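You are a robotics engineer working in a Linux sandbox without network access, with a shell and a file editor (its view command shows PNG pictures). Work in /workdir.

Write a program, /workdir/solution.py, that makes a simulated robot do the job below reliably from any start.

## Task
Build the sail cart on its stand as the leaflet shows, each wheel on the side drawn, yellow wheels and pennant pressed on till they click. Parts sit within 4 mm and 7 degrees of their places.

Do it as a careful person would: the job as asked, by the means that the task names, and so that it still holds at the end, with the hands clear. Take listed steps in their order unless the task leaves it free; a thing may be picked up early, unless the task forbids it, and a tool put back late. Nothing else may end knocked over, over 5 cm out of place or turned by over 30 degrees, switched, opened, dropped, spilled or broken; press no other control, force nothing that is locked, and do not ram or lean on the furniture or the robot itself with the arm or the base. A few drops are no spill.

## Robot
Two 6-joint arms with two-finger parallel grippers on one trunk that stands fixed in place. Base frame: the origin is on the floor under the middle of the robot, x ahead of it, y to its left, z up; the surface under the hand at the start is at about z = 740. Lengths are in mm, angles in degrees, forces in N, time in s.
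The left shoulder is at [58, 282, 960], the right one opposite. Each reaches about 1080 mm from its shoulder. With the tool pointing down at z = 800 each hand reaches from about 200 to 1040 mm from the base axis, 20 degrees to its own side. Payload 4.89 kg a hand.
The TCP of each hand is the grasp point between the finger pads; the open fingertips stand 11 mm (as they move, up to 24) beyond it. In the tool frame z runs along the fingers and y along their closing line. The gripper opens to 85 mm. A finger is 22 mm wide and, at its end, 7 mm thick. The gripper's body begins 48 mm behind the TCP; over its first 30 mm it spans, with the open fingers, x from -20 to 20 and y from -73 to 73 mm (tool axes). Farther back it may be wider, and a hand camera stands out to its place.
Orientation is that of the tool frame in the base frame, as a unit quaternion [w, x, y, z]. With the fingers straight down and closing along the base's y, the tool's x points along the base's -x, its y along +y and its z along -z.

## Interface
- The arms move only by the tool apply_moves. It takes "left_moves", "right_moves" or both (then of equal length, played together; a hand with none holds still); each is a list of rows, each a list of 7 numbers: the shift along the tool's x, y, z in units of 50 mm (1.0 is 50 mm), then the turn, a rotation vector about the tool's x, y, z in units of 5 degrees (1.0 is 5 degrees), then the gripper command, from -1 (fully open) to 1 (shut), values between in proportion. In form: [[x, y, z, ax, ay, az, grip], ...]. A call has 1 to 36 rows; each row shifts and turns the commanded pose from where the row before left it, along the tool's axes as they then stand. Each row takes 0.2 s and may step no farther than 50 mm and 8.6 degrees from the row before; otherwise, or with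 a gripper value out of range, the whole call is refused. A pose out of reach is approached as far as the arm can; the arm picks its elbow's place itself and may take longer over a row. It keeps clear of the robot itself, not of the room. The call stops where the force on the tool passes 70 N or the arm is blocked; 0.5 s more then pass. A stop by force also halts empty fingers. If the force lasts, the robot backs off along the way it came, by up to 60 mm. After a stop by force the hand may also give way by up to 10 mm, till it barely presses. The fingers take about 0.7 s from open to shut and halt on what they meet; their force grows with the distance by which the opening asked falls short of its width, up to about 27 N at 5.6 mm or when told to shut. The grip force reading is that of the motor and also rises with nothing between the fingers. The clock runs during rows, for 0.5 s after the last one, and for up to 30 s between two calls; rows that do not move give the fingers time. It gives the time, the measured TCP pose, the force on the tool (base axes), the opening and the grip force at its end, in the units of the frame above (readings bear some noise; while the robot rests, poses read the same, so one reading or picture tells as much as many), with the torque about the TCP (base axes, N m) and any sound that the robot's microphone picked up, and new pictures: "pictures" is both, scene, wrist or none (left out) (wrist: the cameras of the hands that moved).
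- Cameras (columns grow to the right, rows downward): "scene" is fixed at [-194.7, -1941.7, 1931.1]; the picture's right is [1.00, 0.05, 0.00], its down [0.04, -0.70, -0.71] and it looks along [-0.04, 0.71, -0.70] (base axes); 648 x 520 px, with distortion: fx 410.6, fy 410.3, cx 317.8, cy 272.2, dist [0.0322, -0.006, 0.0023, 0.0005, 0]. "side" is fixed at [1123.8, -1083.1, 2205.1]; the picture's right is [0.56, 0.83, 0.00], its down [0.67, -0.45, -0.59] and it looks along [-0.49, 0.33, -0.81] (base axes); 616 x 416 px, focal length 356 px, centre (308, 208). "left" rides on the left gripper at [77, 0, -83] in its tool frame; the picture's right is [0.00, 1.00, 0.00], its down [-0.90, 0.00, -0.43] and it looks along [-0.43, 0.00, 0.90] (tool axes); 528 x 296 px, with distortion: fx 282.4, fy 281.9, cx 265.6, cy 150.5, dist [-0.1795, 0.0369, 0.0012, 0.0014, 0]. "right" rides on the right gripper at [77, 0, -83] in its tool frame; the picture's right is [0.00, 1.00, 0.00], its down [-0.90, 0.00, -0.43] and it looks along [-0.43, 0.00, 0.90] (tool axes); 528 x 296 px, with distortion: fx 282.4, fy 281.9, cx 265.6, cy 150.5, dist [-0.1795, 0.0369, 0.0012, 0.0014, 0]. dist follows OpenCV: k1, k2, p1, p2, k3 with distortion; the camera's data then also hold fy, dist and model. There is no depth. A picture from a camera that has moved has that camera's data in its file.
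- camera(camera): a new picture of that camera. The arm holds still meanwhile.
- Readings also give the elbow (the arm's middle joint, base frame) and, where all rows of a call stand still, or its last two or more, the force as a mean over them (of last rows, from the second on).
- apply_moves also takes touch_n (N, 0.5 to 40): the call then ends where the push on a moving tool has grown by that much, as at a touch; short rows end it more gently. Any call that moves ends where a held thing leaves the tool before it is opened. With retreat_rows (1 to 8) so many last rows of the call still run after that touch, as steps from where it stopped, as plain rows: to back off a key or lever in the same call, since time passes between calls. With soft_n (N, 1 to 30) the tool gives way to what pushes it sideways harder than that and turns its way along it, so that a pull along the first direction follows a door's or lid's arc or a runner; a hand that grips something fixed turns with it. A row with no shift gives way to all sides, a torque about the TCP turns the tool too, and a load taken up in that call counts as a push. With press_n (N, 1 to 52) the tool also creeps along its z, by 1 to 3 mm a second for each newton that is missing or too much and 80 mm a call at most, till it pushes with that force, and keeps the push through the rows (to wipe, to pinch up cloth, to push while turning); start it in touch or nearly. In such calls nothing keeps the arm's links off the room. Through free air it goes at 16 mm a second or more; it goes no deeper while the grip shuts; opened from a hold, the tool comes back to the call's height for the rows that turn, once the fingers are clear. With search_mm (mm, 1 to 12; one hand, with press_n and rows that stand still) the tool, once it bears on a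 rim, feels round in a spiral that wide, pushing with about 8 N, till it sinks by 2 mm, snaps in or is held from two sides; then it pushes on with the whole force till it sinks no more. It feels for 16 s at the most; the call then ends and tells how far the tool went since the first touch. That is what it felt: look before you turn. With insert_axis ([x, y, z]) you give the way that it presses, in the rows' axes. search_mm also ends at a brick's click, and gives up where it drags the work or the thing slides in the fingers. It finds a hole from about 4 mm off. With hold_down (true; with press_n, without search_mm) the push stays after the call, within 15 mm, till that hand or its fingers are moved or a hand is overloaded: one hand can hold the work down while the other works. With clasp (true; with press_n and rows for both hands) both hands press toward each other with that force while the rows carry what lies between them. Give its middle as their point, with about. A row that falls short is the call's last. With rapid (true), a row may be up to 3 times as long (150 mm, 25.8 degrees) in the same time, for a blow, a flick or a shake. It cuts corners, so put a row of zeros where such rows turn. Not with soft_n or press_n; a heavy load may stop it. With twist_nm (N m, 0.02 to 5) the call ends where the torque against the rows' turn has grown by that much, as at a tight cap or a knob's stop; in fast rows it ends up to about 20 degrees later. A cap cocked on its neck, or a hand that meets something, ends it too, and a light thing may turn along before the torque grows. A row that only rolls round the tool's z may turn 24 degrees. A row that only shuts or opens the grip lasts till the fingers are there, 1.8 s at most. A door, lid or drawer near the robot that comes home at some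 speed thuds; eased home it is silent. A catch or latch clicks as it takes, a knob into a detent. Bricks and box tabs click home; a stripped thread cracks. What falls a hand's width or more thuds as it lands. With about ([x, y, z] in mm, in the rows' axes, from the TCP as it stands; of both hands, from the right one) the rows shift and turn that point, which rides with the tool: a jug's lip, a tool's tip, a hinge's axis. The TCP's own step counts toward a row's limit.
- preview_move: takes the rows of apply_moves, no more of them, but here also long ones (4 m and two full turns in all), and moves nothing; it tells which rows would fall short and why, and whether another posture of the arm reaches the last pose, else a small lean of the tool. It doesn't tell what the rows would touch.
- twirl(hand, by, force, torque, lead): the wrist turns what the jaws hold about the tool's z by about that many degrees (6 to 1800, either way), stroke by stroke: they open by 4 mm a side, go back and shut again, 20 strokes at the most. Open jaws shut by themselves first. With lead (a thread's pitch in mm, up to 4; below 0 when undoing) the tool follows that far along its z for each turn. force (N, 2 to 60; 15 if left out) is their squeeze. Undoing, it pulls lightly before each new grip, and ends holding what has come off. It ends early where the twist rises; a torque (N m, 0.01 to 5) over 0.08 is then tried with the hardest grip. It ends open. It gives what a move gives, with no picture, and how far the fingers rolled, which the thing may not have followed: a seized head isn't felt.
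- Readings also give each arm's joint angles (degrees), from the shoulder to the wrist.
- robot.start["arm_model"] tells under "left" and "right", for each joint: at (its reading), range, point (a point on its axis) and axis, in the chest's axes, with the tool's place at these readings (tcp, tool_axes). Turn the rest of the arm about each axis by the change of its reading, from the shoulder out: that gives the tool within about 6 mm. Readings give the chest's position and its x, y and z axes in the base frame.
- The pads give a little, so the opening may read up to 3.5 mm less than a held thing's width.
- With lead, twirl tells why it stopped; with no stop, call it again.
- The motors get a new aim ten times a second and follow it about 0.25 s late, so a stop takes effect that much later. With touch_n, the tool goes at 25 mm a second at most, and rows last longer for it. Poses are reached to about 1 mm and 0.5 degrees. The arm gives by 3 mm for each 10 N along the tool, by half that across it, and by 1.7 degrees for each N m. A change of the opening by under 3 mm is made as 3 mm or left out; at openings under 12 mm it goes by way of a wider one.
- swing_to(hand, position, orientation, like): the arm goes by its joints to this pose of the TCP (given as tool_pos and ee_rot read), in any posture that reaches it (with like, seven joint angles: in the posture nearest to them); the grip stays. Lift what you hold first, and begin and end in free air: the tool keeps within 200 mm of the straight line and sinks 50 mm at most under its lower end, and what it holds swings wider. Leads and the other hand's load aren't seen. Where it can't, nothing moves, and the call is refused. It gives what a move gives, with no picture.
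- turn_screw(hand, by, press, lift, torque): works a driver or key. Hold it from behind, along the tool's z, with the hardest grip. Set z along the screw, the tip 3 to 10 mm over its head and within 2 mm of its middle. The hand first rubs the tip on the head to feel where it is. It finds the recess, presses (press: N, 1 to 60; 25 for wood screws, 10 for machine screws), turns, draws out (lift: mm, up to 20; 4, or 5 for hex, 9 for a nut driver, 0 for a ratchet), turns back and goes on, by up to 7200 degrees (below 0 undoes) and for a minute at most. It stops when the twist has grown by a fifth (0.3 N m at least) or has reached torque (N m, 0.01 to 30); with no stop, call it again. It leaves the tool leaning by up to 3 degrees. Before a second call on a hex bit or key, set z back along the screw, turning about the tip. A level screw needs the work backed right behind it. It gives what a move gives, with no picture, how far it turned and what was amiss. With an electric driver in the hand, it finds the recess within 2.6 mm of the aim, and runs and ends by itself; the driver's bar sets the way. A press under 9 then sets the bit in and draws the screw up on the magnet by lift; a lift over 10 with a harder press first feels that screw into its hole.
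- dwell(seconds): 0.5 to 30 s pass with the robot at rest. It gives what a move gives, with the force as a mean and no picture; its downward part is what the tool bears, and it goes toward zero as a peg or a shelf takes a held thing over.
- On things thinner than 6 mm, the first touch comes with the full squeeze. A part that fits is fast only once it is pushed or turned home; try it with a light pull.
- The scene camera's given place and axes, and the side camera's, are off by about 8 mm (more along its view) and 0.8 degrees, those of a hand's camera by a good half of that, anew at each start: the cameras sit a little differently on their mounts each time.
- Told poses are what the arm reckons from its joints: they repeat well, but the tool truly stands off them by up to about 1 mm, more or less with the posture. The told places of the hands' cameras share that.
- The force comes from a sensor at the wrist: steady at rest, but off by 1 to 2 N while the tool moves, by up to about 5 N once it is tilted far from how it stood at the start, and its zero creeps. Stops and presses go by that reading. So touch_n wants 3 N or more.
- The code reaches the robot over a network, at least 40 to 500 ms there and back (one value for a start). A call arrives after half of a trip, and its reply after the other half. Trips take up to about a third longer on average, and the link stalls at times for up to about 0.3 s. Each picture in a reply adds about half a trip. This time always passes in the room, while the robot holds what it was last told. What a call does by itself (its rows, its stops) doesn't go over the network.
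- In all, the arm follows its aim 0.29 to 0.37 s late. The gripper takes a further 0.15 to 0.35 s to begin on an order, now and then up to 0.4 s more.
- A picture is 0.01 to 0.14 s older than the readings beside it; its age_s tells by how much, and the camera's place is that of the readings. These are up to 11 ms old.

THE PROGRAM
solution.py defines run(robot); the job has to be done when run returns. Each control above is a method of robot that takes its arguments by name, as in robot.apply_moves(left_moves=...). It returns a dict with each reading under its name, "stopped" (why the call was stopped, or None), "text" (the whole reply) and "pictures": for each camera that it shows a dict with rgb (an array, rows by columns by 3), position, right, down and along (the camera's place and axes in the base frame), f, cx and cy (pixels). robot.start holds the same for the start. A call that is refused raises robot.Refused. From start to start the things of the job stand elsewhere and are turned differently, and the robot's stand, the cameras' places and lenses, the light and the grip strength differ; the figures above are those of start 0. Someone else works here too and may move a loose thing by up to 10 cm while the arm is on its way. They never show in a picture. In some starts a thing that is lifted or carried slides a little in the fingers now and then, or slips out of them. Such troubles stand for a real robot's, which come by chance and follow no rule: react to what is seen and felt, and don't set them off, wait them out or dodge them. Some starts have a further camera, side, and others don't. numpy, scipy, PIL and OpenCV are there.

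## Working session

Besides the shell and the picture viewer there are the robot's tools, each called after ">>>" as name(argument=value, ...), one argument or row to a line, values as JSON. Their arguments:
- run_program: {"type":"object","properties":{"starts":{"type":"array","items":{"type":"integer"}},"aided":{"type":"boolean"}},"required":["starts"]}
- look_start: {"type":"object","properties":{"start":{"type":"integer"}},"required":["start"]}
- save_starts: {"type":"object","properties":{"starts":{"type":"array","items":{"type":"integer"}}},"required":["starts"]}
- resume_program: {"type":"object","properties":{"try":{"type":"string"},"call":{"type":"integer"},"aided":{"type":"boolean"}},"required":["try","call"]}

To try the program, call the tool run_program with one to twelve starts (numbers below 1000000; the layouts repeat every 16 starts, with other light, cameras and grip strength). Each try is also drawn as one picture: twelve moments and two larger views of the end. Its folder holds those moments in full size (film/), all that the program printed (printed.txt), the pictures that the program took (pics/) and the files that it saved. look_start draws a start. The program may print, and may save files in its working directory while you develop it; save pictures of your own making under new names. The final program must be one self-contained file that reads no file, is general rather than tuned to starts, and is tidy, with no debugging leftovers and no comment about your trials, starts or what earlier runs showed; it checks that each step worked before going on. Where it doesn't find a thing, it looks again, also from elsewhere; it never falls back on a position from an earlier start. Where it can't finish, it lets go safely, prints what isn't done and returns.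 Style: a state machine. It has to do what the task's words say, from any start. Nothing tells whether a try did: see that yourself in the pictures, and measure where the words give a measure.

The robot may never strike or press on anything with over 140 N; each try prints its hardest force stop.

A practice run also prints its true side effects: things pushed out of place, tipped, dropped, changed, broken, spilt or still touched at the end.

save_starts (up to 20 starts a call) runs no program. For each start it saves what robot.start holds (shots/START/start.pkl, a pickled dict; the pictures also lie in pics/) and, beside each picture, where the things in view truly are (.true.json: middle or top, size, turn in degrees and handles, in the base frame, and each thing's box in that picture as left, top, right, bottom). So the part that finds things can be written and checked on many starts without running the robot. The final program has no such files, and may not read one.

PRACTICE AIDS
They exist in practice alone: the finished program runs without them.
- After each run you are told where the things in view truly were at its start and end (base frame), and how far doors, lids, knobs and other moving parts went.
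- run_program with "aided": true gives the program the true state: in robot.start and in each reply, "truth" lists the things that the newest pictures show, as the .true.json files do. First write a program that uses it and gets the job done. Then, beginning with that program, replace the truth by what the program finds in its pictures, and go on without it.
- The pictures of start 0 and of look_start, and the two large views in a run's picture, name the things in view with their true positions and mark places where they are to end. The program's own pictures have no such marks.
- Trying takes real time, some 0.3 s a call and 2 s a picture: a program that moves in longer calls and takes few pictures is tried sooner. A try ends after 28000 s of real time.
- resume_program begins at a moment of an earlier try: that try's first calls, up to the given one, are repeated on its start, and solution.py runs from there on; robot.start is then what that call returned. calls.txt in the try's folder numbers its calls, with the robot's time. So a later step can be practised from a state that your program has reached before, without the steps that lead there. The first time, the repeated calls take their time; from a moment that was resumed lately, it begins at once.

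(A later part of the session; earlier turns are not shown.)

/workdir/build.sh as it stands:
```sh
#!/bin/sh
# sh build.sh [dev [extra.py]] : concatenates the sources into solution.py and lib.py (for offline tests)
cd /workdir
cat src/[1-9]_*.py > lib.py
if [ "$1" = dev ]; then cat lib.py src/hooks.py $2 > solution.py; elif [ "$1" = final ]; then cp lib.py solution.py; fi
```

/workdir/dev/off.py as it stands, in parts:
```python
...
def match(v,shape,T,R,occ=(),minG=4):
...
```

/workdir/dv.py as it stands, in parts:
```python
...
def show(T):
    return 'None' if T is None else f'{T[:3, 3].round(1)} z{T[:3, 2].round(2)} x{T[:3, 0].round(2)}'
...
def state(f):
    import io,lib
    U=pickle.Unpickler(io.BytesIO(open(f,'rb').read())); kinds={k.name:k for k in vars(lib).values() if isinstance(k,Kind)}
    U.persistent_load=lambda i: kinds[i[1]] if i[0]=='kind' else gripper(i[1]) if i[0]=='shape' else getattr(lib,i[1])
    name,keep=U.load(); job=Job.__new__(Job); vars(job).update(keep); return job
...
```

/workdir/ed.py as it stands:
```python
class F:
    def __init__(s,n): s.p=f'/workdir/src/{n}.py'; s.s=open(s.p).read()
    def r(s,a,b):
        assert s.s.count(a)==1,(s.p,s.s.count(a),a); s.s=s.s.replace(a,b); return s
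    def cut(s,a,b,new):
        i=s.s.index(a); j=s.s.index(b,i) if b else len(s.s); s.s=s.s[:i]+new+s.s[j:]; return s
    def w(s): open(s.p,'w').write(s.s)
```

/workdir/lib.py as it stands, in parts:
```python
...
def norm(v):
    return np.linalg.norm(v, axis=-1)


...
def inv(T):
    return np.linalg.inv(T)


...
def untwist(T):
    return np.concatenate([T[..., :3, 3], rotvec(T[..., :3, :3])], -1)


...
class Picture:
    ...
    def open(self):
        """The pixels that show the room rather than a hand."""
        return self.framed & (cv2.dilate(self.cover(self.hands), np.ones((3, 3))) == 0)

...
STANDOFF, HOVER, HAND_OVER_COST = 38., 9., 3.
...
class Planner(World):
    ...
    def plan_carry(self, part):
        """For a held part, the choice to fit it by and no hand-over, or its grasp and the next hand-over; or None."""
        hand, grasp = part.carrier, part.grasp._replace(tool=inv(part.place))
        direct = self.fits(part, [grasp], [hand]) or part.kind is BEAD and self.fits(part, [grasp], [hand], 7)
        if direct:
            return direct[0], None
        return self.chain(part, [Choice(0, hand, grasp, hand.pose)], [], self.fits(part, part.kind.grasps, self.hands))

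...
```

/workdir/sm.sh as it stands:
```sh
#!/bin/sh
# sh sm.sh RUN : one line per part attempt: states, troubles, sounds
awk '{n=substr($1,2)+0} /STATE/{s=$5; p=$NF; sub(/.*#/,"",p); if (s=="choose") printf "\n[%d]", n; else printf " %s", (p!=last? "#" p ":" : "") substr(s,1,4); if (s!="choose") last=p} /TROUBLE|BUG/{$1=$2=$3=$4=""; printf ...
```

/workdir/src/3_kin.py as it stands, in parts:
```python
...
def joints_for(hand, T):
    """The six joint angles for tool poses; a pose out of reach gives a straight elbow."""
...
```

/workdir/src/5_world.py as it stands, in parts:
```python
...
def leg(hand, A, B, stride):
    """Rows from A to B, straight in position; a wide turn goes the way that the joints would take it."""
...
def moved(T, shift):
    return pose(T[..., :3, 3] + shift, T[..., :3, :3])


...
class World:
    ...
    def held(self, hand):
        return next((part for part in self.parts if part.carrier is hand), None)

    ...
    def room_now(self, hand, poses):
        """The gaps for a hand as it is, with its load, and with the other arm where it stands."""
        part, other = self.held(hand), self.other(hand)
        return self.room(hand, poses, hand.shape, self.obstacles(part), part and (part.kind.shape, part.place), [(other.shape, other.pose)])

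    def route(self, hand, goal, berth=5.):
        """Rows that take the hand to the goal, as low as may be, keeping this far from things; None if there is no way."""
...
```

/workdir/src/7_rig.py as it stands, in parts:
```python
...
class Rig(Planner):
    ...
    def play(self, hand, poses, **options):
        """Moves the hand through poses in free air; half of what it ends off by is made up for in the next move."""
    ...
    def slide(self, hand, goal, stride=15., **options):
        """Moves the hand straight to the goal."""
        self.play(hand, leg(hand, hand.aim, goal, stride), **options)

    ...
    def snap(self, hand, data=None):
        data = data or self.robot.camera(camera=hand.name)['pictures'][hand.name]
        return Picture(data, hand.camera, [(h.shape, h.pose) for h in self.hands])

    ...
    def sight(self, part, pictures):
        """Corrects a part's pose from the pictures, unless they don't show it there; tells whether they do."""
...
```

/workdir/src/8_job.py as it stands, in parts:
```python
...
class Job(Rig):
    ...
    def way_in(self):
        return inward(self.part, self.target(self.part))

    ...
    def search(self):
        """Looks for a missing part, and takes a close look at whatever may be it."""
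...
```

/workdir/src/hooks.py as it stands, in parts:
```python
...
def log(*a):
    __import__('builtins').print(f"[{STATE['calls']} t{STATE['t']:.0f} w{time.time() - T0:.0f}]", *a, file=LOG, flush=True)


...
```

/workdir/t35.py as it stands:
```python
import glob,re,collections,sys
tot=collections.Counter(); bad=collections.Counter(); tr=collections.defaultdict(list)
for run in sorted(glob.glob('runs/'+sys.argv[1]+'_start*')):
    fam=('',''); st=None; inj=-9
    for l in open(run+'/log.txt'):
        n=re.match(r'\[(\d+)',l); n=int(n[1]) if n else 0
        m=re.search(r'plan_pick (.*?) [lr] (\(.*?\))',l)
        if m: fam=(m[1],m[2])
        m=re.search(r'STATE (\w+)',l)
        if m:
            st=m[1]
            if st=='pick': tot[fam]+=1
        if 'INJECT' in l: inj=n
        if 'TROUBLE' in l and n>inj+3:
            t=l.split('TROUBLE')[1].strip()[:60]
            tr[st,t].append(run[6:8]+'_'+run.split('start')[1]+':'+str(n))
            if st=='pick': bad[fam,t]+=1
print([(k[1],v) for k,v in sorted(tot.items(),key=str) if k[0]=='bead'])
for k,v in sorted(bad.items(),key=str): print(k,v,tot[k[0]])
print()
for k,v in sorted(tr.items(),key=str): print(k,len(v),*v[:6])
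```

```bash
cd /workdir; cat dv.py; ls runs/018_start106/s10[0-9]*; sh sm.sh 018_start106 | cut -c1-200 | tail -22; cat src/hooks.py | grep -n restore; cat x_drop.py
```

```text
# offline helpers
from lib import *
import pickle,json,glob,time
np.set_printoptions(precision=2,suppress=True,linewidth=200)
def truth(s):
    th={}
    for f in glob.glob(f'shots/{s}/pics/*.true.json'):
        for t in json.load(open(f))['things']: th[(t['name'],tuple(t['centre']))]=t
    return list(th.values())
def rd(r,h):
    q=r[h+'_ee_rot']; return pose(r[h+'_tool_pos'],Rotation.from_quat([*q[1:],q[0]]).as_matrix())
def draw(p,items,centre=None,half=60,size=400,gamma=0.8,flip=True):
    if centre is None: o=np.zeros(2); sc=size/CANVAS[0]; wh=(size,int(CANVAS[1]*sc))
    else: o=p.project(np.array(centre,float))-half; sc=size/(2*half); wh=(size,size)
    im=cv2.warpAffine(p.rgb,np.c_[np.eye(2),-o]*sc,wh,flags=cv2.INTER_CUBIC)
    im=np.ascontiguousarray((np.clip(im/255,0,1)**gamma*255).astype('uint8'))
    for sh,T in items:
        P=sh.visible(apply(inv(T),p.eye),max(2.,5/sc)/282)[0]; W=apply(T,P)
        if not len(W): continue
        W=W[p.shows(W,[i for i in items if i[1] is not T],-0.3)]
        for u in (p.project(W)-o)*sc:
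            if abs(u).max()<5000: cv2.circle(im,(int(u[0]*16),int(u[1]*16)),14,(255,0,255),-1,cv2.LINE_AA,4)
    return np.ascontiguousarray(im[::-1,::-1]) if flip else im
def label(im,t):
    cv2.putText(im,t,(3,14),0,0.45,(0,0,0),3); cv2.putText(im,t,(3,14),0,0.45,(255,255,0),1); return im
def tile(ims,cols,out='v/a.png'):
    h=max(i.shape[0] for i in ims);w=max(i.shape[1] for i in ims)
    M=np.zeros((h*((len(ims)+cols-1)//cols),w*cols,3),'uint8')
    for k,i in enumerate(ims): M[k//cols*h:k//cols*h+i.shape[0],k%cols*w:k%cols*w+i.shape[1]]=i
    cv2.imwrite(out,M[:,:,::-1])
class Still:
    def __init__(s,st): s.start=st
def restore(w,rig=None):
    if rig is None:
        rig=Rig(Still(pickle.load(open('shots/0/start.pkl','rb'))))
    if w['cart'] is not None: rig.cart=Cart(w['cart'][1]); rig.cart.pose=w['cart'][0]
    rig.surveyed=w['surveyed']
    for h,(T,aim,op,order,ch,gain,off) in zip(rig.hands,w['hands']):
        h.pose,h.aim,h.opening,h.order=T,aim,op,order; h.camera.mount.change=ch.copy(); h.camera.gain=gain; h.camera.offset=off
    for p,(place,car,last,goal) in zip(rig.parts,w['parts']):
        p.place,p.last_seen,p.goal=place,last,goal; p.carrier={None:None,'left':rig.left,'right':rig.right,'cart':rig.cart}[car]
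    return rig
def loadpic(f,rig):
    d=pickle.load(open(f,'rb')); data=dict(d['data']); data['rgb']=cv2.imdecode(data['rgb'],1)
    h=rig.left if d['hand']=='left' else rig.right
    p=Picture(data,h.camera,[(gripper(round(np.clip(x[2],0,85))),x[0]) for x in d['world']['hands']]); p.world=d['world']; p.hand=d['hand']; p.name=f[-7:-4]; p.call=d['call']
    return p
def show(T):
    return 'None' if T is None else f'{T[:3, 3].round(1)} z{T[:3, 2].round(2)} x{T[:3, 0].round(2)}'
SURVEYS={int(d.split('start')[1]):d for d in sorted(glob.glob('runs/00[78]_start*'))}
EXTRA={1:[('axle bead',(497,335,757)),('axle bead',(460,316,757))],14:[('mast pennant',(846,-249,756))]}
def truths(s): return [(t['name'],tuple(t['centre'])) for t in truth(s)]+EXTRA.get(s,[])
def survey(s):
    rig=restore(pickle.load(open(f'{SURVEYS[s]}/world.pkl','rb')))
    for p in rig.parts: p.place=None
    return rig,[loadpic(f,rig) for f in sorted(glob.glob(f'{SURVEYS[s]}/p*.pkl'))[12:]]
def world(s):
    rig=restore(pickle.load(open(f'{SURVEYS[s]}/world.pkl','rb')))
    for p,T in zip(rig.parts,pickle.load(open(f'v/w{s}.pkl','rb'))):
        p.place=T
        if T is None and p.kind is SAIL: p.place=rig.cart.stand@HOMES[SAIL]
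        if p.place is not None: p.put(rig.grounded(p.kind,p.place))
    rig.surveyed=True
    for h in rig.hands: h.pose=h.aim=h.home
    return rig
def desc(c): return None if c is None else f'{c.hand.name[0]} {c.grasp.family} w{c.grasp.width} z{c.grasp.tool[:3,2].round(1)} c{c.cost:.1f}'+('' if c.tool is None else f' lean{lean(c.tool):.0f}')
def state(f):
    import io,lib
    U=pickle.Unpickler(io.BytesIO(open(f,'rb').read())); kinds={k.name:k for k in vars(lib).values() if isinstance(k,Kind)}
    U.persistent_load=lambda i: kinds[i[1]] if i[0]=='kind' else gripper(i[1]) if i[0]=='shape' else getattr(lib,i[1])
    name,keep=U.load(); job=Job.__new__(Job); vars(job).update(keep); return job
Rig.can_follow=lambda s,h,p: True
runs/018_start106/s1005_choose.pkl
runs/018_start106/s1005_inspect.pkl
runs/018_start106/s1011_pick.pkl
runs/018_start106/s1011_plan.pkl
runs/018_start106/s1019_carry.pkl
runs/018_start106/s1021_hand_over.pkl
runs/018_start106/s1036_carry.pkl
runs/018_start106/s1040_recover.pkl
runs/018_start106/s1040_set_down.pkl
runs/018_start106/s1042_carry.pkl
runs/018_start106/s1042_recover.pkl
runs/018_start106/s1044_align.pkl
runs/018_start106/s1052_carry.pkl
runs/018_start106/s1052_recover.pkl
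runs/018_start106/s1056_align.pkl
runs/018_start106/s1063_insert.pkl
runs/018_start106/s1094_release.pkl
runs/018_start106/s1096_recover.pkl
runs/018_start106/s1098_choose.pkl
runs/018_start106/s1098_recover.pkl
runs/018_start106/s1098_take_stock.pkl
 #None:surv
[64] #0:insp plan pick carr hand carr alig inse rele chec
[125] #1:insp plan pick carr hand carr alig inse rele chec
[187] #2:insp plan pick carr <207 the bead left the fingers> reco
[207] sear
[345] insp plan pick carr hand carr alig inse rele chec
[412] #5:insp plan pick set_
[435] #3:insp plan pick carr <454 the bead left the fingers> reco
[454] sear
[467] insp plan pick carr hand carr alig inse rele chec
[535] #4:insp plan pick carr <554 the yellow wheel left the fingers> reco
[554] sear
[567] insp plan pick carr hand carr alig inse (snap) rele chec
[639] #5:insp plan pick carr hand carr <679 the yellow wheel left the fingers> reco
[679] sear
[694] insp plan pick carr hand carr alig carr hand carr hand carr alig carr hand carr hand carr alig inse rele chec
[872] insp plan pick carr alig carr hand carr hand carr alig inse rele chec
[992] sear
[1005] insp plan pick carr hand carr <1040 the right hand fell short> reco set_ <1042 the right hand fell short> reco carr alig <1052 the yellow wheel is not seen in the hand> reco carr alig inse rele
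[1098] take
[1131] chec
[1140] insp plan pick carr hand carr <1177 the right hand fell short> reco set_ <1179 the right hand fell short> reco carr <1181 the right hand fell short> reco carr alig carr hand <1211 the right han


MAX_SETBACKS = 12
_play, _carry = Rig.play, Job.carry
DROP = {'armed': False, 'count': {}, 'rng': None}


def carry(self):
    if DROP['rng'] is None:
        DROP['rng'] = np.random.default_rng(int(abs(self.cart.stand[:3, 3].sum()) * 1000))
    k = self.parts.index(self.part)
    DROP['armed'] = DROP['count'].get(k, 0) < 1 and DROP['rng'].random() < 0.45
    try:
        return _carry(self)
    finally:
        DROP['armed'] = False


def play(self, hand, poses, **options):
    part = self.held(hand)
    if DROP['armed'] and part and len(poses) > 3:
        n = int(DROP['rng'].integers(1, len(poses)))
        _play(self, hand, poses[:n], **options)
        DROP['count'][self.parts.index(part)] = 1
        log('INJECT', part.kind.name, show(part.pose), 'stand', apply(inv(self.cart.stand), part.centre))
        part.lose()
        self.fingers(hand, min(85, hand.opening + 8))
        self.call({hand: [hand.aim] * 2})
        raise Trouble(f'the {part.kind.name} left the fingers')
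    return _play(self, hand, poses, **options)


carry.__name__ = 'carry'
Rig.play, Job.carry = play, carry
_feel = Rig.feel


def feel(self, hand, goal, force, stride):
    part = self.held(hand)
    if part and part.kind is BEAD and force == 6 and DROP['rng'].random() < 0.6:
        s = DROP['rng'].uniform(5, 12)
        log('INJECT short bead', round(s, 1))
        goal = moved(goal, -self.way_in() * s)
    return _feel(self, hand, goal, force, stride)


Rig.feel = feel
```

```bash
cd /workdir; sh build.sh; cat > t36.py <<'E'
from dv import *
j=state('runs/018_start106/s1036_carry.pkl')
for p in j.parts:
    if p.last_seen is not None and p.last_seen.shape!=(4,4): p.last_seen=None
j.left.pose=j.left.aim=j.left.home
part=j.part; hand=part.carrier
c,_=j.plan_carry(part)
goal=moved(c.tool,-j.way_in()*(abs(part.kind.travel)+HOVER))
print(show(goal), joints_for('right',goal))
path=np.array(j.route(hand,goal))
for T,r in zip(path,j.room_now(hand,path)): print(T[:3,3].round(),joints_for('right',T).round(),r.round(1))
k=state('runs/018_start106/s1040_recover.pkl'); print(show(k.right.pose),joints_for('right',k.right.pose))
for p in j.parts: print(p.kind.name,show(p.pose),p.done)
E
python3 t36.py
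```

```text
[842.2 197.7 796.8] z[ 0.26  0.26 -0.93] x[-0.97  0.06 -0.25] [ 29.23  79.    18.99 118.74  84.52  31.65]
[742. 284. 834.] [ 40.  69.  53. 173. 100. -16.] 6.0
[728. 277. 857.] [ 41.  65.  58. 173. 100. -16.] 6.0
[728. 277. 857.] [ 41.  65.  58. 173. 100. -16.] 6.0
[728. 277. 857.] [ 40.  64.  57. 169.  99. -10.] 6.0
[728. 277. 857.] [ 40.  63.  56. 164.  97.  -5.] 6.0
[728. 277. 857.] [ 40.  63.  55. 160.  96.   1.] 6.0
[728. 277. 857.] [ 39.  63.  53. 155.  95.   6.] 6.0
[728. 277. 857.] [ 39.  63.  51. 150.  94.  12.] 6.0
[728. 277. 857.] [ 39.  63.  49. 145.  92.  17.] 6.0
[728. 277. 857.] [ 39.  64.  46. 140.  91.  23.] 6.0
[728. 277. 857.] [ 38.  64.  43. 135.  90.  28.] 6.0
[728. 277. 857.] [ 38.  65.  40. 129.  89.  34.] 6.0
[728. 277. 857.] [ 38.  67.  35. 123.  88.  39.] 6.0
[728. 277. 857.] [ 38.  67.  35. 123.  88.  39.] 6.0
[749. 259. 857.] [ 36.  67.  35. 123.  87.  38.] 6.0
[770. 241. 857.] [ 34.  68.  33. 122.  86.  36.] 6.0
[790. 223. 857.] [ 32.  69.  32. 121.  86.  35.] 6.0
[811. 205. 857.] [ 31.  70.  29. 120.  85.  33.] 6.0
[832. 187. 857.] [ 29.  71.  26. 118.  84.  31.] 6.0
[832. 187. 857.] [ 29.  71.  26. 118.  84.  31.] 6.0
[835. 191. 837.] [ 29.  73.  25. 119.  84.  31.] 6.0
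[839. 194. 817.] [ 29.  76.  22. 119.  84.  32.] 5.8
[842. 198. 797.] [ 29.  79.  19. 119.  85.  32.] 2.9
[842. 198. 797.] [ 29.  79.  19. 119.  85.  32.] 2.9
[840.4 195.5 830. ] z[ 0.28  0.23 -0.93] x[-0.96  0.05 -0.27] [ 29.64  76.74  18.65 116.04  86.45  31.22]
axle [721.1  81.5 779.9] z[ 1.   -0.    0.04] x[-0. -1.  0.] True
axle [721.6 200.9 779.7] z[1.   0.01 0.  ] x[ 0.01 -1.    0.  ] True
bead [803.1  80.6 781.8] z[ 1.    0.04 -0.05] x[ 0.04 -1.   -0.  ] True
bead [803.8 200.9 781.1] z[ 1.   -0.06  0.02] x[-0.06 -1.   -0.  ] True
yellow wheel [815.5  81.1 783.9] z[ 1.   -0.    0.04] x[-0. -1.  0.] True
yellow wheel [761.9 289.3 793.4] z[0.49 0.7  0.53] x[ 0.48 -0.72  0.51] False
seat [654.  -23.6 760.7] z[0.   0.03 1.  ] x[-0.18 -0.98  0.03] False
nose [ 650.9 -148.5  759.9] z[0.01 0.   1.  ] x[-0.16 -0.99  0.  ] False
mast [875.6 -45.4 751.2] z[-0.  0.  1.] x[ 0.01 -1.    0.  ] False
sail [ 845.3 -165.5  750.7] z[-0.  0.  1.] x[-1.  0. -0.] False
pennant [ 645.6 -205.9  758. ] z[ 0.31 -0.95  0.01] x[ 0.93  0.3  -0.18] False
```

```bash
cd /workdir; cat > t37.py <<'E'
import glob,re,collections,sys,numpy as np
n=0
for run in sorted(glob.glob('runs/'+sys.argv[1]+'_start*')):
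    st=None; out=[]
    for l in open(run+'/log.txt'):
        m=re.search(r'STATE (\w+) (.*)',l)
        if m: st,part=m[1],m[2].split('#')[0]
        m=re.search(r'relocate (.*?) \d',l)
        if m: kind=m[1]
        m=re.search(r'moved \[(.*?)\] \[(.*?)\]',l)
        if m and st in('align','hand_over') and kind==part:
            d,r=[np.array(x.split(),float) for x in m.groups()]; n+=1
            if np.linalg.norm(d)>4 or np.linalg.norm(r)>8: out.append(f"{re.match(r'.(\d+)',l)[1]}:{st[0]}:{part[:4]}:{np.linalg.norm(d):.0f}mm/{np.linalg.norm(r):.0f}")
    if out: print(run[5:],*out)
print(n)
E
python3 t37.py '01[6-9]'
```

```text
016_start23 532:a:seat:5mm/1
016_start32 827:a:seat:6mm/2
017_start32 549:a:seat:6mm/1
017_start36 208:a:bead:5mm/8
017_start37 553:a:seat:5mm/1
017_start38 332:a:bead:2mm/8
018_start101 1177:a:sail:6mm/2
018_start104 932:a:mast:11mm/1
018_start106 1191:a:yell:7mm/2
018_start108 322:a:bead:1mm/9
018_start110 178:h:axle:19mm/7
019_start115 795:a:seat:5mm/1
019_start117 244:h:axle:32mm/11 881:a:seat:5mm/3
019_start119 375:a:bead:2mm/9
1256
```

```bash
cd /workdir; python3 - <<'E'
from ed import F
F('7_rig').cut('    def reach(self, hand, goal):','    def go_home','''    def ease(self, hand, poses):
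        """Feels the way through the poses with a load, which may have slid in the fingers; at a touch it backs off and looks at it."""
        part, start = self.held(hand), hand.aim
        try:
            self.play(hand, [T for A, B in zip([start, *poses], poses) for T in leg(hand, A, B, 2.5)], touch_n=6)
        except Trouble:
            self.slide(hand, start)
            if part.carrier:
                self.sight(part, [self.snap(hand)])
            raise

    def reach(self, hand, goal):
        """Takes the hand to the goal through free air, gently at the end if it holds a part; tells whether there was a way."""
        path = self.route(hand, goal)
        path = self.route(hand, goal, 1.5) if path is None else path
        if path is None:
            return False
        hand.refuge, brisk = None, len(path)
        while self.held(hand) and brisk and norm(untwist(inv(goal) @ path[brisk - 1])) < 25:
            brisk -= 1
        self.play(hand, path[:brisk])
        if brisk < len(path):
            self.ease(hand, path[brisk:])
        return True

''').w()
E
sh build.sh dev; python3 -c "import solution"
```

```text
(no output)
```

>>> run_program(
  starts=[4,42,39,103,104,114,116,106,113,117,31,32],
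)

```text
start 4: the program ran to its end; ended at 1503 s after 789 calls; force stops 0; side effects: none; picture: runs/023_start4/film.png
truly, at the start (base frame, mm): wheel axle middle [765.0, 349.0, 803.0], turned 53.0 degrees; axle bead middle [770.0, 418.0, 757.0], turned 18.0 degrees; wheel axle middle [489.0, 78.0, 803.0], turned 99.0 degrees; axle bead middle [485.0, 292.0, 757.0], turned 104.0 degrees; cart mast middle [725.0, -95.0, 840.0], turned -90.0 degrees; striped sail middle [696.0, -215.0, 811.0], turned 180.0 degrees; cart seat middle [737.0, -35.0, 774.0], turned -139.0 degrees; cart nose middle [632.0, -216.0, 764.0], turned 92.0 degrees; cart wheel middle [661.0, 222.0, 757.0], turned -86.0 degrees; cart wheel middle [754.0, 98.0, 757.0], turned 120.0 degrees; mast pennant middle [759.0, -242.0, 756.0], turned 98.0 degrees; cart chassis middle [625.0, 95.0, 793.0], turned -90.0 degrees; sail cart board middle [625.0, 95.0, 766.0], turned -90.0 degrees
truly, at the end (base frame, mm): wheel axle middle [624.0, 155.0, 780.0], turned -90.0 degrees; axle bead middle [659.0, 35.0, 780.0], turned 90.0 degrees; wheel axle middle [623.0, 35.0, 780.0], turned -90.0 degrees; axle bead middle [661.0, 155.0, 780.0], turned 90.0 degrees; cart mast middle [625.0, 77.0, 878.0], turned -90.0 degrees; striped sail middle [626.0, 78.0, 897.0], turned -89.0 degrees; cart seat middle [625.0, 148.0, 813.0], turned -90.0 degrees; cart nose middle [625.0, 17.0, 803.0], turned -90.0 degrees; cart wheel middle [672.0, 35.0, 780.0], turned -90.0 degrees; cart wheel middle [673.0, 155.0, 780.0], turned -90.0 degrees; mast pennant middle [625.0, 64.0, 968.0], turned -91.0 degrees
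hand_over: the hands have no room for the hand-over

start 42: the program ran to its end; ended at 1582 s after 823 calls; force stops 0; side effects: none; picture: runs/023_start42/film.png
truly, at the start (base frame, mm): wheel axle middle [764.0, 517.0, 803.0], turned 76.0 degrees; axle bead middle [766.0, 399.0, 757.0], turned -59.0 degrees; wheel axle middle [879.0, 477.0, 803.0], turned 70.0 degrees; axle bead middle [839.0, 383.0, 757.0], turned -168.0 degrees; cart mast middle [875.0, -45.0, 840.0], turned -90.0 degrees; striped sail middle [846.0, -165.0, 811.0], turned 180.0 degrees; cart seat middle [655.0, -19.0, 774.0], turned -100.0 degrees; cart nose middle [650.0, -157.0, 764.0], turned -99.0 degrees; cart wheel middle [822.0, 312.0, 757.0], turned 157.0 degrees; cart wheel middle [845.0, 170.0, 757.0], turned -109.0 degrees; mast pennant middle [660.0, -211.0, 756.0], turned 18.0 degrees; cart chassis middle [775.0, 145.0, 793.0], turned -90.0 degrees; sail cart board middle [775.0, 145.0, 766.0], turned -90.0 degrees
truly, at the end (base frame, mm): wheel axle middle [773.0, 84.0, 780.0], turned -90.0 degrees; wheel axle middle [773.0, 204.0, 780.0], turned -90.0 degrees; cart mast middle [775.0, 126.0, 878.0], turned -91.0 degrees; striped sail middle [775.0, 127.0, 897.0], turned -91.0 degrees; cart seat middle [775.0, 197.0, 813.0], turned -91.0 degrees; cart nose middle [775.0, 67.0, 803.0], turned -91.0 degrees; cart wheel middle [822.0, 204.0, 780.0], turned 90.0 degrees; cart wheel middle [822.0, 84.0, 780.0], turned 90.0 degrees; mast pennant middle [775.0, 113.0, 968.0], turned -90.0 degrees

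start 39: the program ran to its end; ended at 1555 s after 712 calls; force stops 0; side effects: none; picture: runs/023_start39/film.png
truly, at the start (base frame, mm): wheel axle middle [763.0, 116.0, 803.0], turned 35.0 degrees; axle bead middle [734.0, 444.0, 746.0], turned -149.0 degrees; wheel axle middle [548.0, 8.0, 803.0], turned 38.0 degrees; axle bead middle [595.0, 250.0, 757.0], turned -79.0 degrees; cart mast middle [775.0, -195.0, 840.0], turned -90.0 degrees; striped sail middle [746.0, -315.0, 811.0], turned 180.0 degrees; cart seat middle [512.0, -351.0, 774.0], turned -17.0 degrees; cart nose middle [563.0, -263.0, 765.0], turned -29.0 degrees; cart wheel middle [607.0, 372.0, 757.0], turned -105.0 degrees; cart wheel middle [531.0, 334.0, 757.0], turned 14.0 degrees; mast pennant middle [672.0, -277.0, 756.0], turned 41.0 degrees; cart chassis middle [675.0, -5.0, 793.0], turned -90.0 degrees; sail cart board middle [675.0, -5.0, 766.0], turned -90.0 degrees
truly, at the end (base frame, mm): wheel axle middle [673.0, -65.0, 780.0], turned -90.0 degrees; axle bead middle [710.0, 55.0, 780.0], turned 90.0 degrees; wheel axle middle [674.0, 55.0, 780.0], turned 90.0 degrees; cart mast middle [675.0, -23.0, 878.0], turned -90.0 degrees; striped sail middle [674.0, -23.0, 897.0], turned -90.0 degrees; cart seat middle [675.0, 48.0, 813.0], turned -90.0 degrees; cart nose middle [674.0, -82.0, 803.0], turned -90.0 degrees; cart wheel middle [722.0, 55.0, 780.0], turned -90.0 degrees; cart wheel middle [722.0, -65.0, 780.0], turned -90.0 degrees; mast pennant middle [674.0, -36.0, 968.0], turned -91.0 degrees

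start 103: the program ran to its end; ended at 1565 s after 697 calls; force stops 0; side effects: none; picture: runs/023_start103/film.png
truly, at the start (base frame, mm): wheel axle middle [763.0, 116.0, 803.0], turned 36.0 degrees; axle bead middle [733.0, 445.0, 746.0], turned -149.0 degrees; wheel axle middle [548.0, 8.0, 803.0], turned 39.0 degrees; axle bead middle [595.0, 250.0, 757.0], turned -79.0 degrees; cart mast middle [775.0, -195.0, 840.0], turned -90.0 degrees; striped sail middle [746.0, -315.0, 811.0], turned -180.0 degrees; cart seat middle [512.0, -351.0, 774.0], turned -17.0 degrees; cart nose middle [563.0, -263.0, 765.0], turned -29.0 degrees; cart wheel middle [607.0, 372.0, 757.0], turned -105.0 degrees; cart wheel middle [531.0, 334.0, 757.0], turned 14.0 degrees; mast pennant middle [672.0, -277.0, 756.0], turned 41.0 degrees; cart chassis middle [675.0, -5.0, 793.0], turned -90.0 degrees; sail cart board middle [675.0, -5.0, 766.0], turned -90.0 degrees
truly, at the end (base frame, mm): wheel axle middle [673.0, -66.0, 780.0], turned 89.0 degrees; wheel axle middle [673.0, 54.0, 780.0], turned 90.0 degrees; axle bead middle [710.0, 54.0, 780.0], turned -91.0 degrees; cart mast middle [675.0, -24.0, 878.0], turned -90.0 degrees; striped sail middle [674.0, -23.0, 897.0], turned -90.0 degrees; cart seat middle [675.0, 47.0, 813.0], turned -90.0 degrees; cart nose middle [674.0, -83.0, 803.0], turned -91.0 degrees; cart wheel middle [721.0, -66.0, 780.0], turned 90.0 degrees; cart wheel middle [722.0, 54.0, 780.0], turned 90.0 degrees; mast pennant middle [675.0, -36.0, 968.0], turned -90.0 degrees
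truly, parts that move: brown mailer front wall turns from 90 (shut) to 0 (open) degrees: 0 at the start, 0 to 0 on the way, 0 at the end

start 104: the program ran to its end; ended at 1946 s after 859 calls; force stops 0; side effects: none; picture: runs/023_start104/film.png
truly, at the start (base frame, mm): wheel axle middle [531.0, 265.0, 803.0], turned -46.0 degrees; axle bead middle [612.0, 270.0, 757.0], turned 128.0 degrees; wheel axle middle [642.0, 328.0, 803.0], turned -19.0 degrees; axle bead middle [694.0, 108.0, 757.0], turned -64.0 degrees; cart mast middle [775.0, -195.0, 840.0], turned -90.0 degrees; striped sail middle [746.0, -315.0, 811.0], turned 180.0 degrees; cart seat middle [793.0, -63.0, 774.0], turned -91.0 degrees; cart nose middle [812.0, -289.0, 764.0], turned 64.0 degrees; cart wheel middle [751.0, 11.0, 757.0], turned 25.0 degrees; cart wheel middle [754.0, 411.0, 757.0], turned -35.0 degrees; mast pennant middle [786.0, -375.0, 756.0], turned -28.0 degrees; cart chassis middle [675.0, -5.0, 793.0], turned -90.0 degrees; sail cart board middle [675.0, -5.0, 766.0], turned -90.0 degrees
truly, at the end (base frame, mm): wheel axle middle [673.0, 54.0, 780.0], turned 90.0 degrees; axle bead middle [710.0, 54.0, 780.0], turned 90.0 degrees; wheel axle middle [673.0, -66.0, 780.0], turned 90.0 degrees; axle bead middle [710.0, -66.0, 780.0], turned 90.0 degrees; cart mast middle [676.0, -24.0, 878.0], turned -90.0 degrees; striped sail middle [676.0, -24.0, 897.0], turned -90.0 degrees; cart seat middle [675.0, 47.0, 813.0], turned -89.0 degrees; cart nose middle [676.0, -83.0, 803.0], turned -90.0 degrees; cart wheel middle [722.0, 54.0, 780.0], turned -90.0 degrees; cart wheel middle [722.0, -66.0, 780.0], turned 90.0 degrees; mast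 pennant middle [676.0, -37.0, 968.0], turned -90.0 degrees
hand_over: the nose left the fingers

start 114: the program ran to its end; ended at 1507 s after 785 calls; force stops 0; side effects: none; picture: runs/023_start114/film.png
truly, at the start (base frame, mm): wheel axle middle [780.0, 286.0, 803.0], turned 49.0 degrees; axle bead middle [951.0, 406.0, 746.0], turned 89.0 degrees; wheel axle middle [582.0, 230.0, 797.0], turned -124.0 degrees; axle bead middle [900.0, 284.0, 757.0], turned -22.0 degrees; cart mast middle [875.0, -145.0, 840.0], turned -90.0 degrees; striped sail middle [846.0, -265.0, 811.0], turned -180.0 degrees; cart seat middle [614.0, -372.0, 774.0], turned 56.0 degrees; cart nose middle [626.0, -251.0, 764.0], turned -33.0 degrees; cart wheel middle [654.0, 396.0, 757.0], turned 168.0 degrees; cart wheel middle [599.0, 118.0, 756.0], turned 153.0 degrees; mast pennant middle [795.0, -183.0, 756.0], turned 23.0 degrees; cart chassis middle [775.0, 45.0, 793.0], turned -90.0 degrees; sail cart board middle [775.0, 45.0, 766.0], turned -90.0 degrees
truly, at the end (base frame, mm): wheel axle middle [773.0, -15.0, 780.0], turned 90.0 degrees; axle bead middle [810.0, 105.0, 780.0], turned 90.0 degrees; wheel axle middle [773.0, 105.0, 780.0], turned -90.0 degrees; axle bead middle [810.0, -15.0, 780.0], turned 90.0 degrees; cart mast middle [776.0, 27.0, 878.0], turned -90.0 degrees; striped sail middle [776.0, 28.0, 897.0], turned -91.0 degrees; cart seat middle [775.0, 97.0, 813.0], turned -89.0 degrees; cart nose middle [776.0, -32.0, 803.0], turned -90.0 degrees; cart wheel middle [822.0, 105.0, 780.0], turned 90.0 degrees; cart wheel middle [822.0, -15.0, 780.0], turned -90.0 degrees; mast pennant middle [776.0, 14.0, 968.0],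 turned -90.0 degrees

start 116: the program ran to its end; ended at 1594 s after 807 calls; force stops 0; side effects: none; picture: runs/023_start116/film.png
truly, at the start (base frame, mm): wheel axle middle [765.0, 349.0, 803.0], turned 53.0 degrees; axle bead middle [770.0, 418.0, 757.0], turned 18.0 degrees; wheel axle middle [489.0, 78.0, 803.0], turned 99.0 degrees; axle bead middle [485.0, 292.0, 757.0], turned 104.0 degrees; cart mast middle [725.0, -95.0, 840.0], turned -90.0 degrees; striped sail middle [696.0, -215.0, 811.0], turned 180.0 degrees; cart seat middle [737.0, -35.0, 774.0], turned -139.0 degrees; cart nose middle [632.0, -216.0, 764.0], turned 92.0 degrees; cart wheel middle [661.0, 222.0, 757.0], turned -86.0 degrees; cart wheel middle [754.0, 98.0, 757.0], turned 120.0 degrees; mast pennant middle [759.0, -242.0, 756.0], turned 98.0 degrees; cart chassis middle [625.0, 95.0, 793.0], turned -90.0 degrees; sail cart board middle [625.0, 95.0, 766.0], turned -90.0 degrees
truly, at the end (base frame, mm): wheel axle middle [623.0, 155.0, 780.0], turned 90.0 degrees; axle bead middle [660.0, 35.0, 780.0], turned 90.0 degrees; wheel axle middle [624.0, 35.0, 780.0], turned -90.0 degrees; axle bead middle [660.0, 155.0, 780.0], turned 90.0 degrees; cart mast middle [625.0, 77.0, 878.0], turned -89.0 degrees; striped sail middle [626.0, 78.0, 897.0], turned -89.0 degrees; cart seat middle [625.0, 148.0, 813.0], turned -90.0 degrees; cart nose middle [625.0, 18.0, 803.0], turned -90.0 degrees; cart wheel middle [673.0, 35.0, 780.0], turned 90.0 degrees; cart wheel middle [672.0, 155.0, 780.0], turned -90.0 degrees; mast pennant middle [625.0, 64.0, 968.0], turned -90.0 degrees
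carry: the sail left the fingers

start 106: the program ran to its end; ended at 1564 s after 798 calls; force stops 0; side effects: none; picture: runs/023_start106/film.png
truly, at the start (base frame, mm): wheel axle middle [764.0, 517.0, 803.0], turned 76.0 degrees; axle bead middle [766.0, 399.0, 757.0], turned -59.0 degrees; wheel axle middle [879.0, 477.0, 803.0], turned 70.0 degrees; axle bead middle [839.0, 383.0, 757.0], turned -168.0 degrees; cart mast middle [875.0, -45.0, 840.0], turned -90.0 degrees; striped sail middle [846.0, -165.0, 811.0], turned 180.0 degrees; cart seat middle [655.0, -19.0, 774.0], turned -100.0 degrees; cart nose middle [650.0, -157.0, 764.0], turned -99.0 degrees; cart wheel middle [822.0, 312.0, 757.0], turned 157.0 degrees; cart wheel middle [845.0, 170.0, 757.0], turned -109.0 degrees; mast pennant middle [660.0, -211.0, 756.0], turned 18.0 degrees; cart chassis middle [775.0, 145.0, 793.0], turned -90.0 degrees; sail cart board middle [775.0, 145.0, 766.0], turned -90.0 degrees
truly, at the end (base frame, mm): wheel axle middle [773.0, 86.0, 780.0], turned -90.0 degrees; axle bead middle [809.0, 86.0, 780.0], turned 90.0 degrees; wheel axle middle [772.0, 206.0, 780.0], turned -90.0 degrees; axle bead middle [809.0, 206.0, 780.0], turned -90.0 degrees; cart mast middle [775.0, 128.0, 878.0], turned -90.0 degrees; striped sail middle [775.0, 129.0, 897.0], turned -91.0 degrees; cart seat middle [774.0, 199.0, 813.0], turned -90.0 degrees; cart nose middle [775.0, 69.0, 803.0], turned -90.0 degrees; cart wheel middle [822.0, 86.0, 780.0], turned 90.0 degrees; cart wheel middle [821.0, 206.0, 780.0], turned -90.0 degrees

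start 113: the program ran to its end; ended at 1626 s after 716 calls; force stops 0; side effects: none; picture: runs/023_start113/film.png
truly, at the start (base frame, mm): wheel axle middle [568.0, 512.0, 803.0], turned 111.0 degrees; axle bead middle [497.0, 335.0, 757.0], turned -156.0 degrees; wheel axle middle [739.0, 128.0, 803.0], turned 50.0 degrees; axle bead middle [460.0, 316.0, 757.0], turned 155.0 degrees; cart mast middle [725.0, -95.0, 840.0], turned -90.0 degrees; striped sail middle [696.0, -215.0, 811.0], turned 180.0 degrees; cart seat middle [506.0, -68.0, 774.0], turned 16.0 degrees; cart nose middle [552.0, -228.0, 764.0], turned 12.0 degrees; cart wheel middle [782.0, 465.0, 757.0], turned -88.0 degrees; cart wheel middle [490.0, 255.0, 757.0], turned 63.0 degrees; mast pennant middle [491.0, -166.0, 756.0], turned 51.0 degrees; cart chassis middle [625.0, 95.0, 793.0], turned -90.0 degrees; sail cart board middle [625.0, 95.0, 766.0], turned -90.0 degrees
truly, at the end (base frame, mm): wheel axle middle [622.0, 155.0, 780.0], turned -89.0 degrees; axle bead middle [660.0, 36.0, 780.0], turned 92.0 degrees; wheel axle middle [624.0, 35.0, 780.0], turned 91.0 degrees; axle bead middle [659.0, 156.0, 780.0], turned 91.0 degrees; cart mast middle [625.0, 77.0, 878.0], turned -89.0 degrees; striped sail middle [626.0, 78.0, 897.0], turned -89.0 degrees; cart seat middle [624.0, 148.0, 813.0], turned -90.0 degrees; cart nose middle [626.0, 18.0, 803.0], turned -90.0 degrees; cart wheel middle [671.0, 156.0, 780.0], turned 91.0 degrees; cart wheel middle [673.0, 36.0, 780.0], turned 91.0 degrees; mast pennant middle [626.0, 65.0, 968.0], turned -89.0 degrees

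start 117: the program ran to its end; ended at 1592 s after 862 calls; force stops 0; side effects: none; picture: runs/023_start117/film.png
truly, at the start (base frame, mm): wheel axle middle [532.0, 322.0, 797.0], turned -117.0 degrees; axle bead middle [888.0, 275.0, 757.0], turned 99.0 degrees; wheel axle middle [772.0, 237.0, 803.0], turned 123.0 degrees; axle bead middle [690.0, 218.0, 757.0], turned 64.0 degrees; cart mast middle [825.0, -145.0, 840.0], turned -90.0 degrees; striped sail middle [796.0, -265.0, 811.0], turned 180.0 degrees; cart seat middle [559.0, 21.0, 774.0], turned -34.0 degrees; cart nose middle [844.0, -265.0, 764.0], turned 88.0 degrees; cart wheel middle [831.0, 29.0, 757.0], turned -173.0 degrees; cart wheel middle [863.0, 407.0, 757.0], turned 73.0 degrees; mast pennant middle [606.0, -310.0, 756.0], turned -34.0 degrees; cart chassis middle [725.0, 45.0, 793.0], turned -90.0 degrees; sail cart board middle [725.0, 45.0, 766.0], turned -90.0 degrees
truly, at the end (base frame, mm): wheel axle middle [724.0, 105.0, 780.0], turned 89.0 degrees; axle bead middle [760.0, 105.0, 780.0], turned -91.0 degrees; wheel axle middle [722.0, -15.0, 780.0], turned -91.0 degrees; cart mast middle [725.0, 27.0, 878.0], turned -91.0 degrees; striped sail middle [725.0, 28.0, 897.0], turned -91.0 degrees; cart seat middle [726.0, 98.0, 813.0], turned -91.0 degrees; cart nose middle [724.0, -32.0, 803.0], turned -90.0 degrees; cart wheel middle [771.0, -16.0, 780.0], turned -91.0 degrees; cart wheel middle [773.0, 104.0, 780.0], turned 89.0 degrees; mast pennant middle [725.0, 15.0, 968.0], turned -91.0 degrees
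truly, parts that move: brown mailer front wall turns from 90 (shut) to 0 (open) degrees: 0 at the start, 0 to 0 on the way, 0 at the end

start 31: the program ran to its end; ended at 1475 s after 782 calls; force stops 0; side effects: none; picture: runs/023_start31/film.png
truly, at the start (base frame, mm): wheel axle middle [707.0, 152.0, 803.0], turned 110.0 degrees; axle bead middle [422.0, 379.0, 757.0], turned -30.0 degrees; wheel axle middle [652.0, -26.0, 803.0], turned -22.0 degrees; axle bead middle [560.0, 200.0, 757.0], turned 150.0 degrees; cart mast middle [675.0, -145.0, 840.0], turned -90.0 degrees; striped sail middle [646.0, -265.0, 811.0], turned -180.0 degrees; cart seat middle [379.0, -300.0, 765.0], turned 152.0 degrees; cart nose middle [585.0, -297.0, 764.0], turned -70.0 degrees; cart wheel middle [512.0, 435.0, 757.0], turned -39.0 degrees; cart wheel middle [646.0, 420.0, 757.0], turned 151.0 degrees; mast pennant middle [735.0, -198.0, 755.0], turned -11.0 degrees; cart chassis middle [575.0, 45.0, 793.0], turned -90.0 degrees; sail cart leaflet middle [886.0, 76.0, 873.0], turned -93.0 degrees
truly, at the end (base frame, mm): wheel axle middle [573.0, -16.0, 780.0], turned 90.0 degrees; axle bead middle [609.0, 104.0, 780.0], turned -89.0 degrees; wheel axle middle [573.0, 104.0, 780.0], turned 90.0 degrees; axle bead middle [610.0, -16.0, 780.0], turned 90.0 degrees; cart mast middle [575.0, 26.0, 878.0], turned -89.0 degrees; striped sail middle [576.0, 27.0, 897.0], turned -89.0 degrees; cart seat middle [575.0, 97.0, 813.0], turned -90.0 degrees; cart nose middle [576.0, -33.0, 803.0], turned -89.0 degrees; cart wheel middle [622.0, -16.0, 780.0], turned 90.0 degrees; cart wheel middle [622.0, 104.0, 780.0], turned 90.0 degrees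; mast pennant middle [575.0, 13.0, 968.0], turned -89.0 degrees

start 32: the program ran to its end; ended at 1478 s after 746 calls; force stops 0; side effects: none; picture: runs/023_start32/film.png
truly, at the start (base frame, mm): wheel axle middle [691.0, 325.0, 803.0], turned 178.0 degrees; axle bead middle [607.0, 310.0, 757.0], turned 48.0 degrees; wheel axle middle [752.0, 489.0, 797.0], turned -69.0 degrees; axle bead middle [593.0, 107.0, 757.0], turned -43.0 degrees; cart mast middle [825.0, -145.0, 840.0], turned -90.0 degrees; striped sail middle [796.0, -265.0, 811.0], turned 180.0 degrees; cart seat middle [712.0, -350.0, 774.0], turned 173.0 degrees; cart nose middle [671.0, -256.0, 764.0], turned -117.0 degrees; cart wheel middle [815.0, 271.0, 757.0], turned 93.0 degrees; cart wheel middle [641.0, 431.0, 757.0], turned -169.0 degrees; mast pennant middle [570.0, -236.0, 756.0], turned -94.0 degrees; cart chassis middle [725.0, 45.0, 793.0], turned -90.0 degrees
truly, at the end (base frame, mm): wheel axle middle [724.0, -17.0, 780.0], turned -90.0 degrees; wheel axle middle [723.0, 103.0, 780.0], turned -90.0 degrees; axle bead middle [760.0, 103.0, 780.0], turned -90.0 degrees; cart mast middle [726.0, 25.0, 878.0], turned -89.0 degrees; striped sail middle [726.0, 26.0, 897.0], turned -89.0 degrees; cart seat middle [725.0, 96.0, 813.0], turned -90.0 degrees; cart nose middle [726.0, -34.0, 803.0], turned -90.0 degrees; cart wheel middle [773.0, -17.0, 780.0], turned 90.0 degrees; cart wheel middle [772.0, 103.0, 780.0], turned -90.0 degrees; mast pennant middle [726.0, 12.0, 968.0], turned -90.0 degrees
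```

```bash
cd /workdir; cp -r src bak/src_023; grep -c leant runs/023_start*/log.txt; python3 t35.py 023; for r in runs/023_start*; do echo $r; sh sm.sh ${r#runs/} | cut -c1-260 | grep -v '^\[[0-9]*\] #[0-9]*:insp plan pick carr \(hand carr \)\?alig inse \((snap) \)\?rele chec\( revi\)\?$' ; done
```

```text
runs/023_start103/log.txt:0
runs/023_start104/log.txt:0
runs/023_start106/log.txt:0
runs/023_start113/log.txt:0
runs/023_start114/log.txt:0
runs/023_start116/log.txt:0
runs/023_start117/log.txt:0
runs/023_start31/log.txt:0
runs/023_start32/log.txt:0
runs/023_start39/log.txt:0
runs/023_start4/log.txt:0
runs/023_start42/log.txt:0
[('(0, 4.5, 6)', 1), ('(1, 5, 8.5)', 2), ('(2, 3, 0)', 17), ('(2, 5, 8.5)', 2), ('(2, 7, 8.5)', 6)]

('carry', 'the sail left the fingers') 1 23_116:671
('hand_over', 'the hands have no room for the hand-over') 1 23_4:571
('hand_over', 'the nose left the fingers') 1 23_104:614
runs/023_start103
 #None:surv
[242] #3:insp plan pick carr alig inse (!281) rele chec
[695] fini ww2372]
runs/023_start104
 #None:surv
[262] #5:insp plan pick set_
[561] #7:insp plan pick carr hand carr hand <614 the nose left the fingers> reco
[615] sear
[630] insp plan pick carr hand carr alig inse rele chec
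[857] fini ww2718]
runs/023_start106
 #None:surv
[267] #5:insp plan pick set_
[291] #3:insp plan pick carr hand carr hand carr alig inse rele chec
[457] #5:insp plan pick carr hand carr alig inse (snap) rele chec revi cent revi
[796] fini ww2331]
runs/023_start113
 #None:surv
[372] #5:insp plan pick carr hand carr alig inse (snap) rele chec revi cent revi
[714] fini ww2329]
runs/023_start114
 #None:surv
[61] #3:sear
[157] #4:insp plan pick set_
[313] #3:insp plan pick insp plan pick carr alig inse rele chec
[448] #5:insp plan pick carr hand carr alig inse (snap) rele chec revi cent revi
[783] fini ww2177]
runs/023_start116
 #None:surv
[527] #7:insp plan pick carr hand carr hand carr alig inse rele chec
[653] #9:insp plan pick carr <671 the sail left the fingers> reco
[671] sear
[690] insp plan pick carr alig inse rele chec
[805] fini ww2463]
runs/023_start117
 #None:surv
[60] #6:insp plan pick set_
[211] #4:insp plan pick set_
[456] #5:insp plan pick carr hand carr alig inse (snap) rele chec revi cent revi
[595] #7:insp plan pick carr hand carr hand carr hand carr alig inse rele chec
[860] fini ww2455]
runs/023_start31
 #None:surv
[533] #7:insp plan pick carr hand carr hand carr alig inse rele chec
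[780] fini ww2251]
runs/023_start32
 #None:surv
[119] #3:insp plan pick set_
[142] #1:insp plan pick carr hand carr alig inse rele chec push chec
[744] fini ww2161]
runs/023_start39
 #None:surv
[376] #5:insp plan pick carr hand carr alig inse (snap) rele chec revi cent revi
[710] fini ww2389]
runs/023_start4
 #None:surv
[388] #5:insp plan pick carr hand carr alig inse (snap) rele chec revi cent revi
[525] #7:insp plan pick carr hand carr hand <571 the hands have no room for the hand-over> reco carr hand carr alig inse rele chec
[787] fini ww2202]
runs/023_start42
 #None:surv
[64] #0:insp
[70] sear
[82] insp plan pick carr hand carr alig inse rele chec
[280] #4:insp plan pick set_
[304] #3:insp plan pick carr hand carr hand carr alig inse rele chec
[690] #9:insp plan pick carr alig carr alig inse rele chec
[821] fini ww2327]
```

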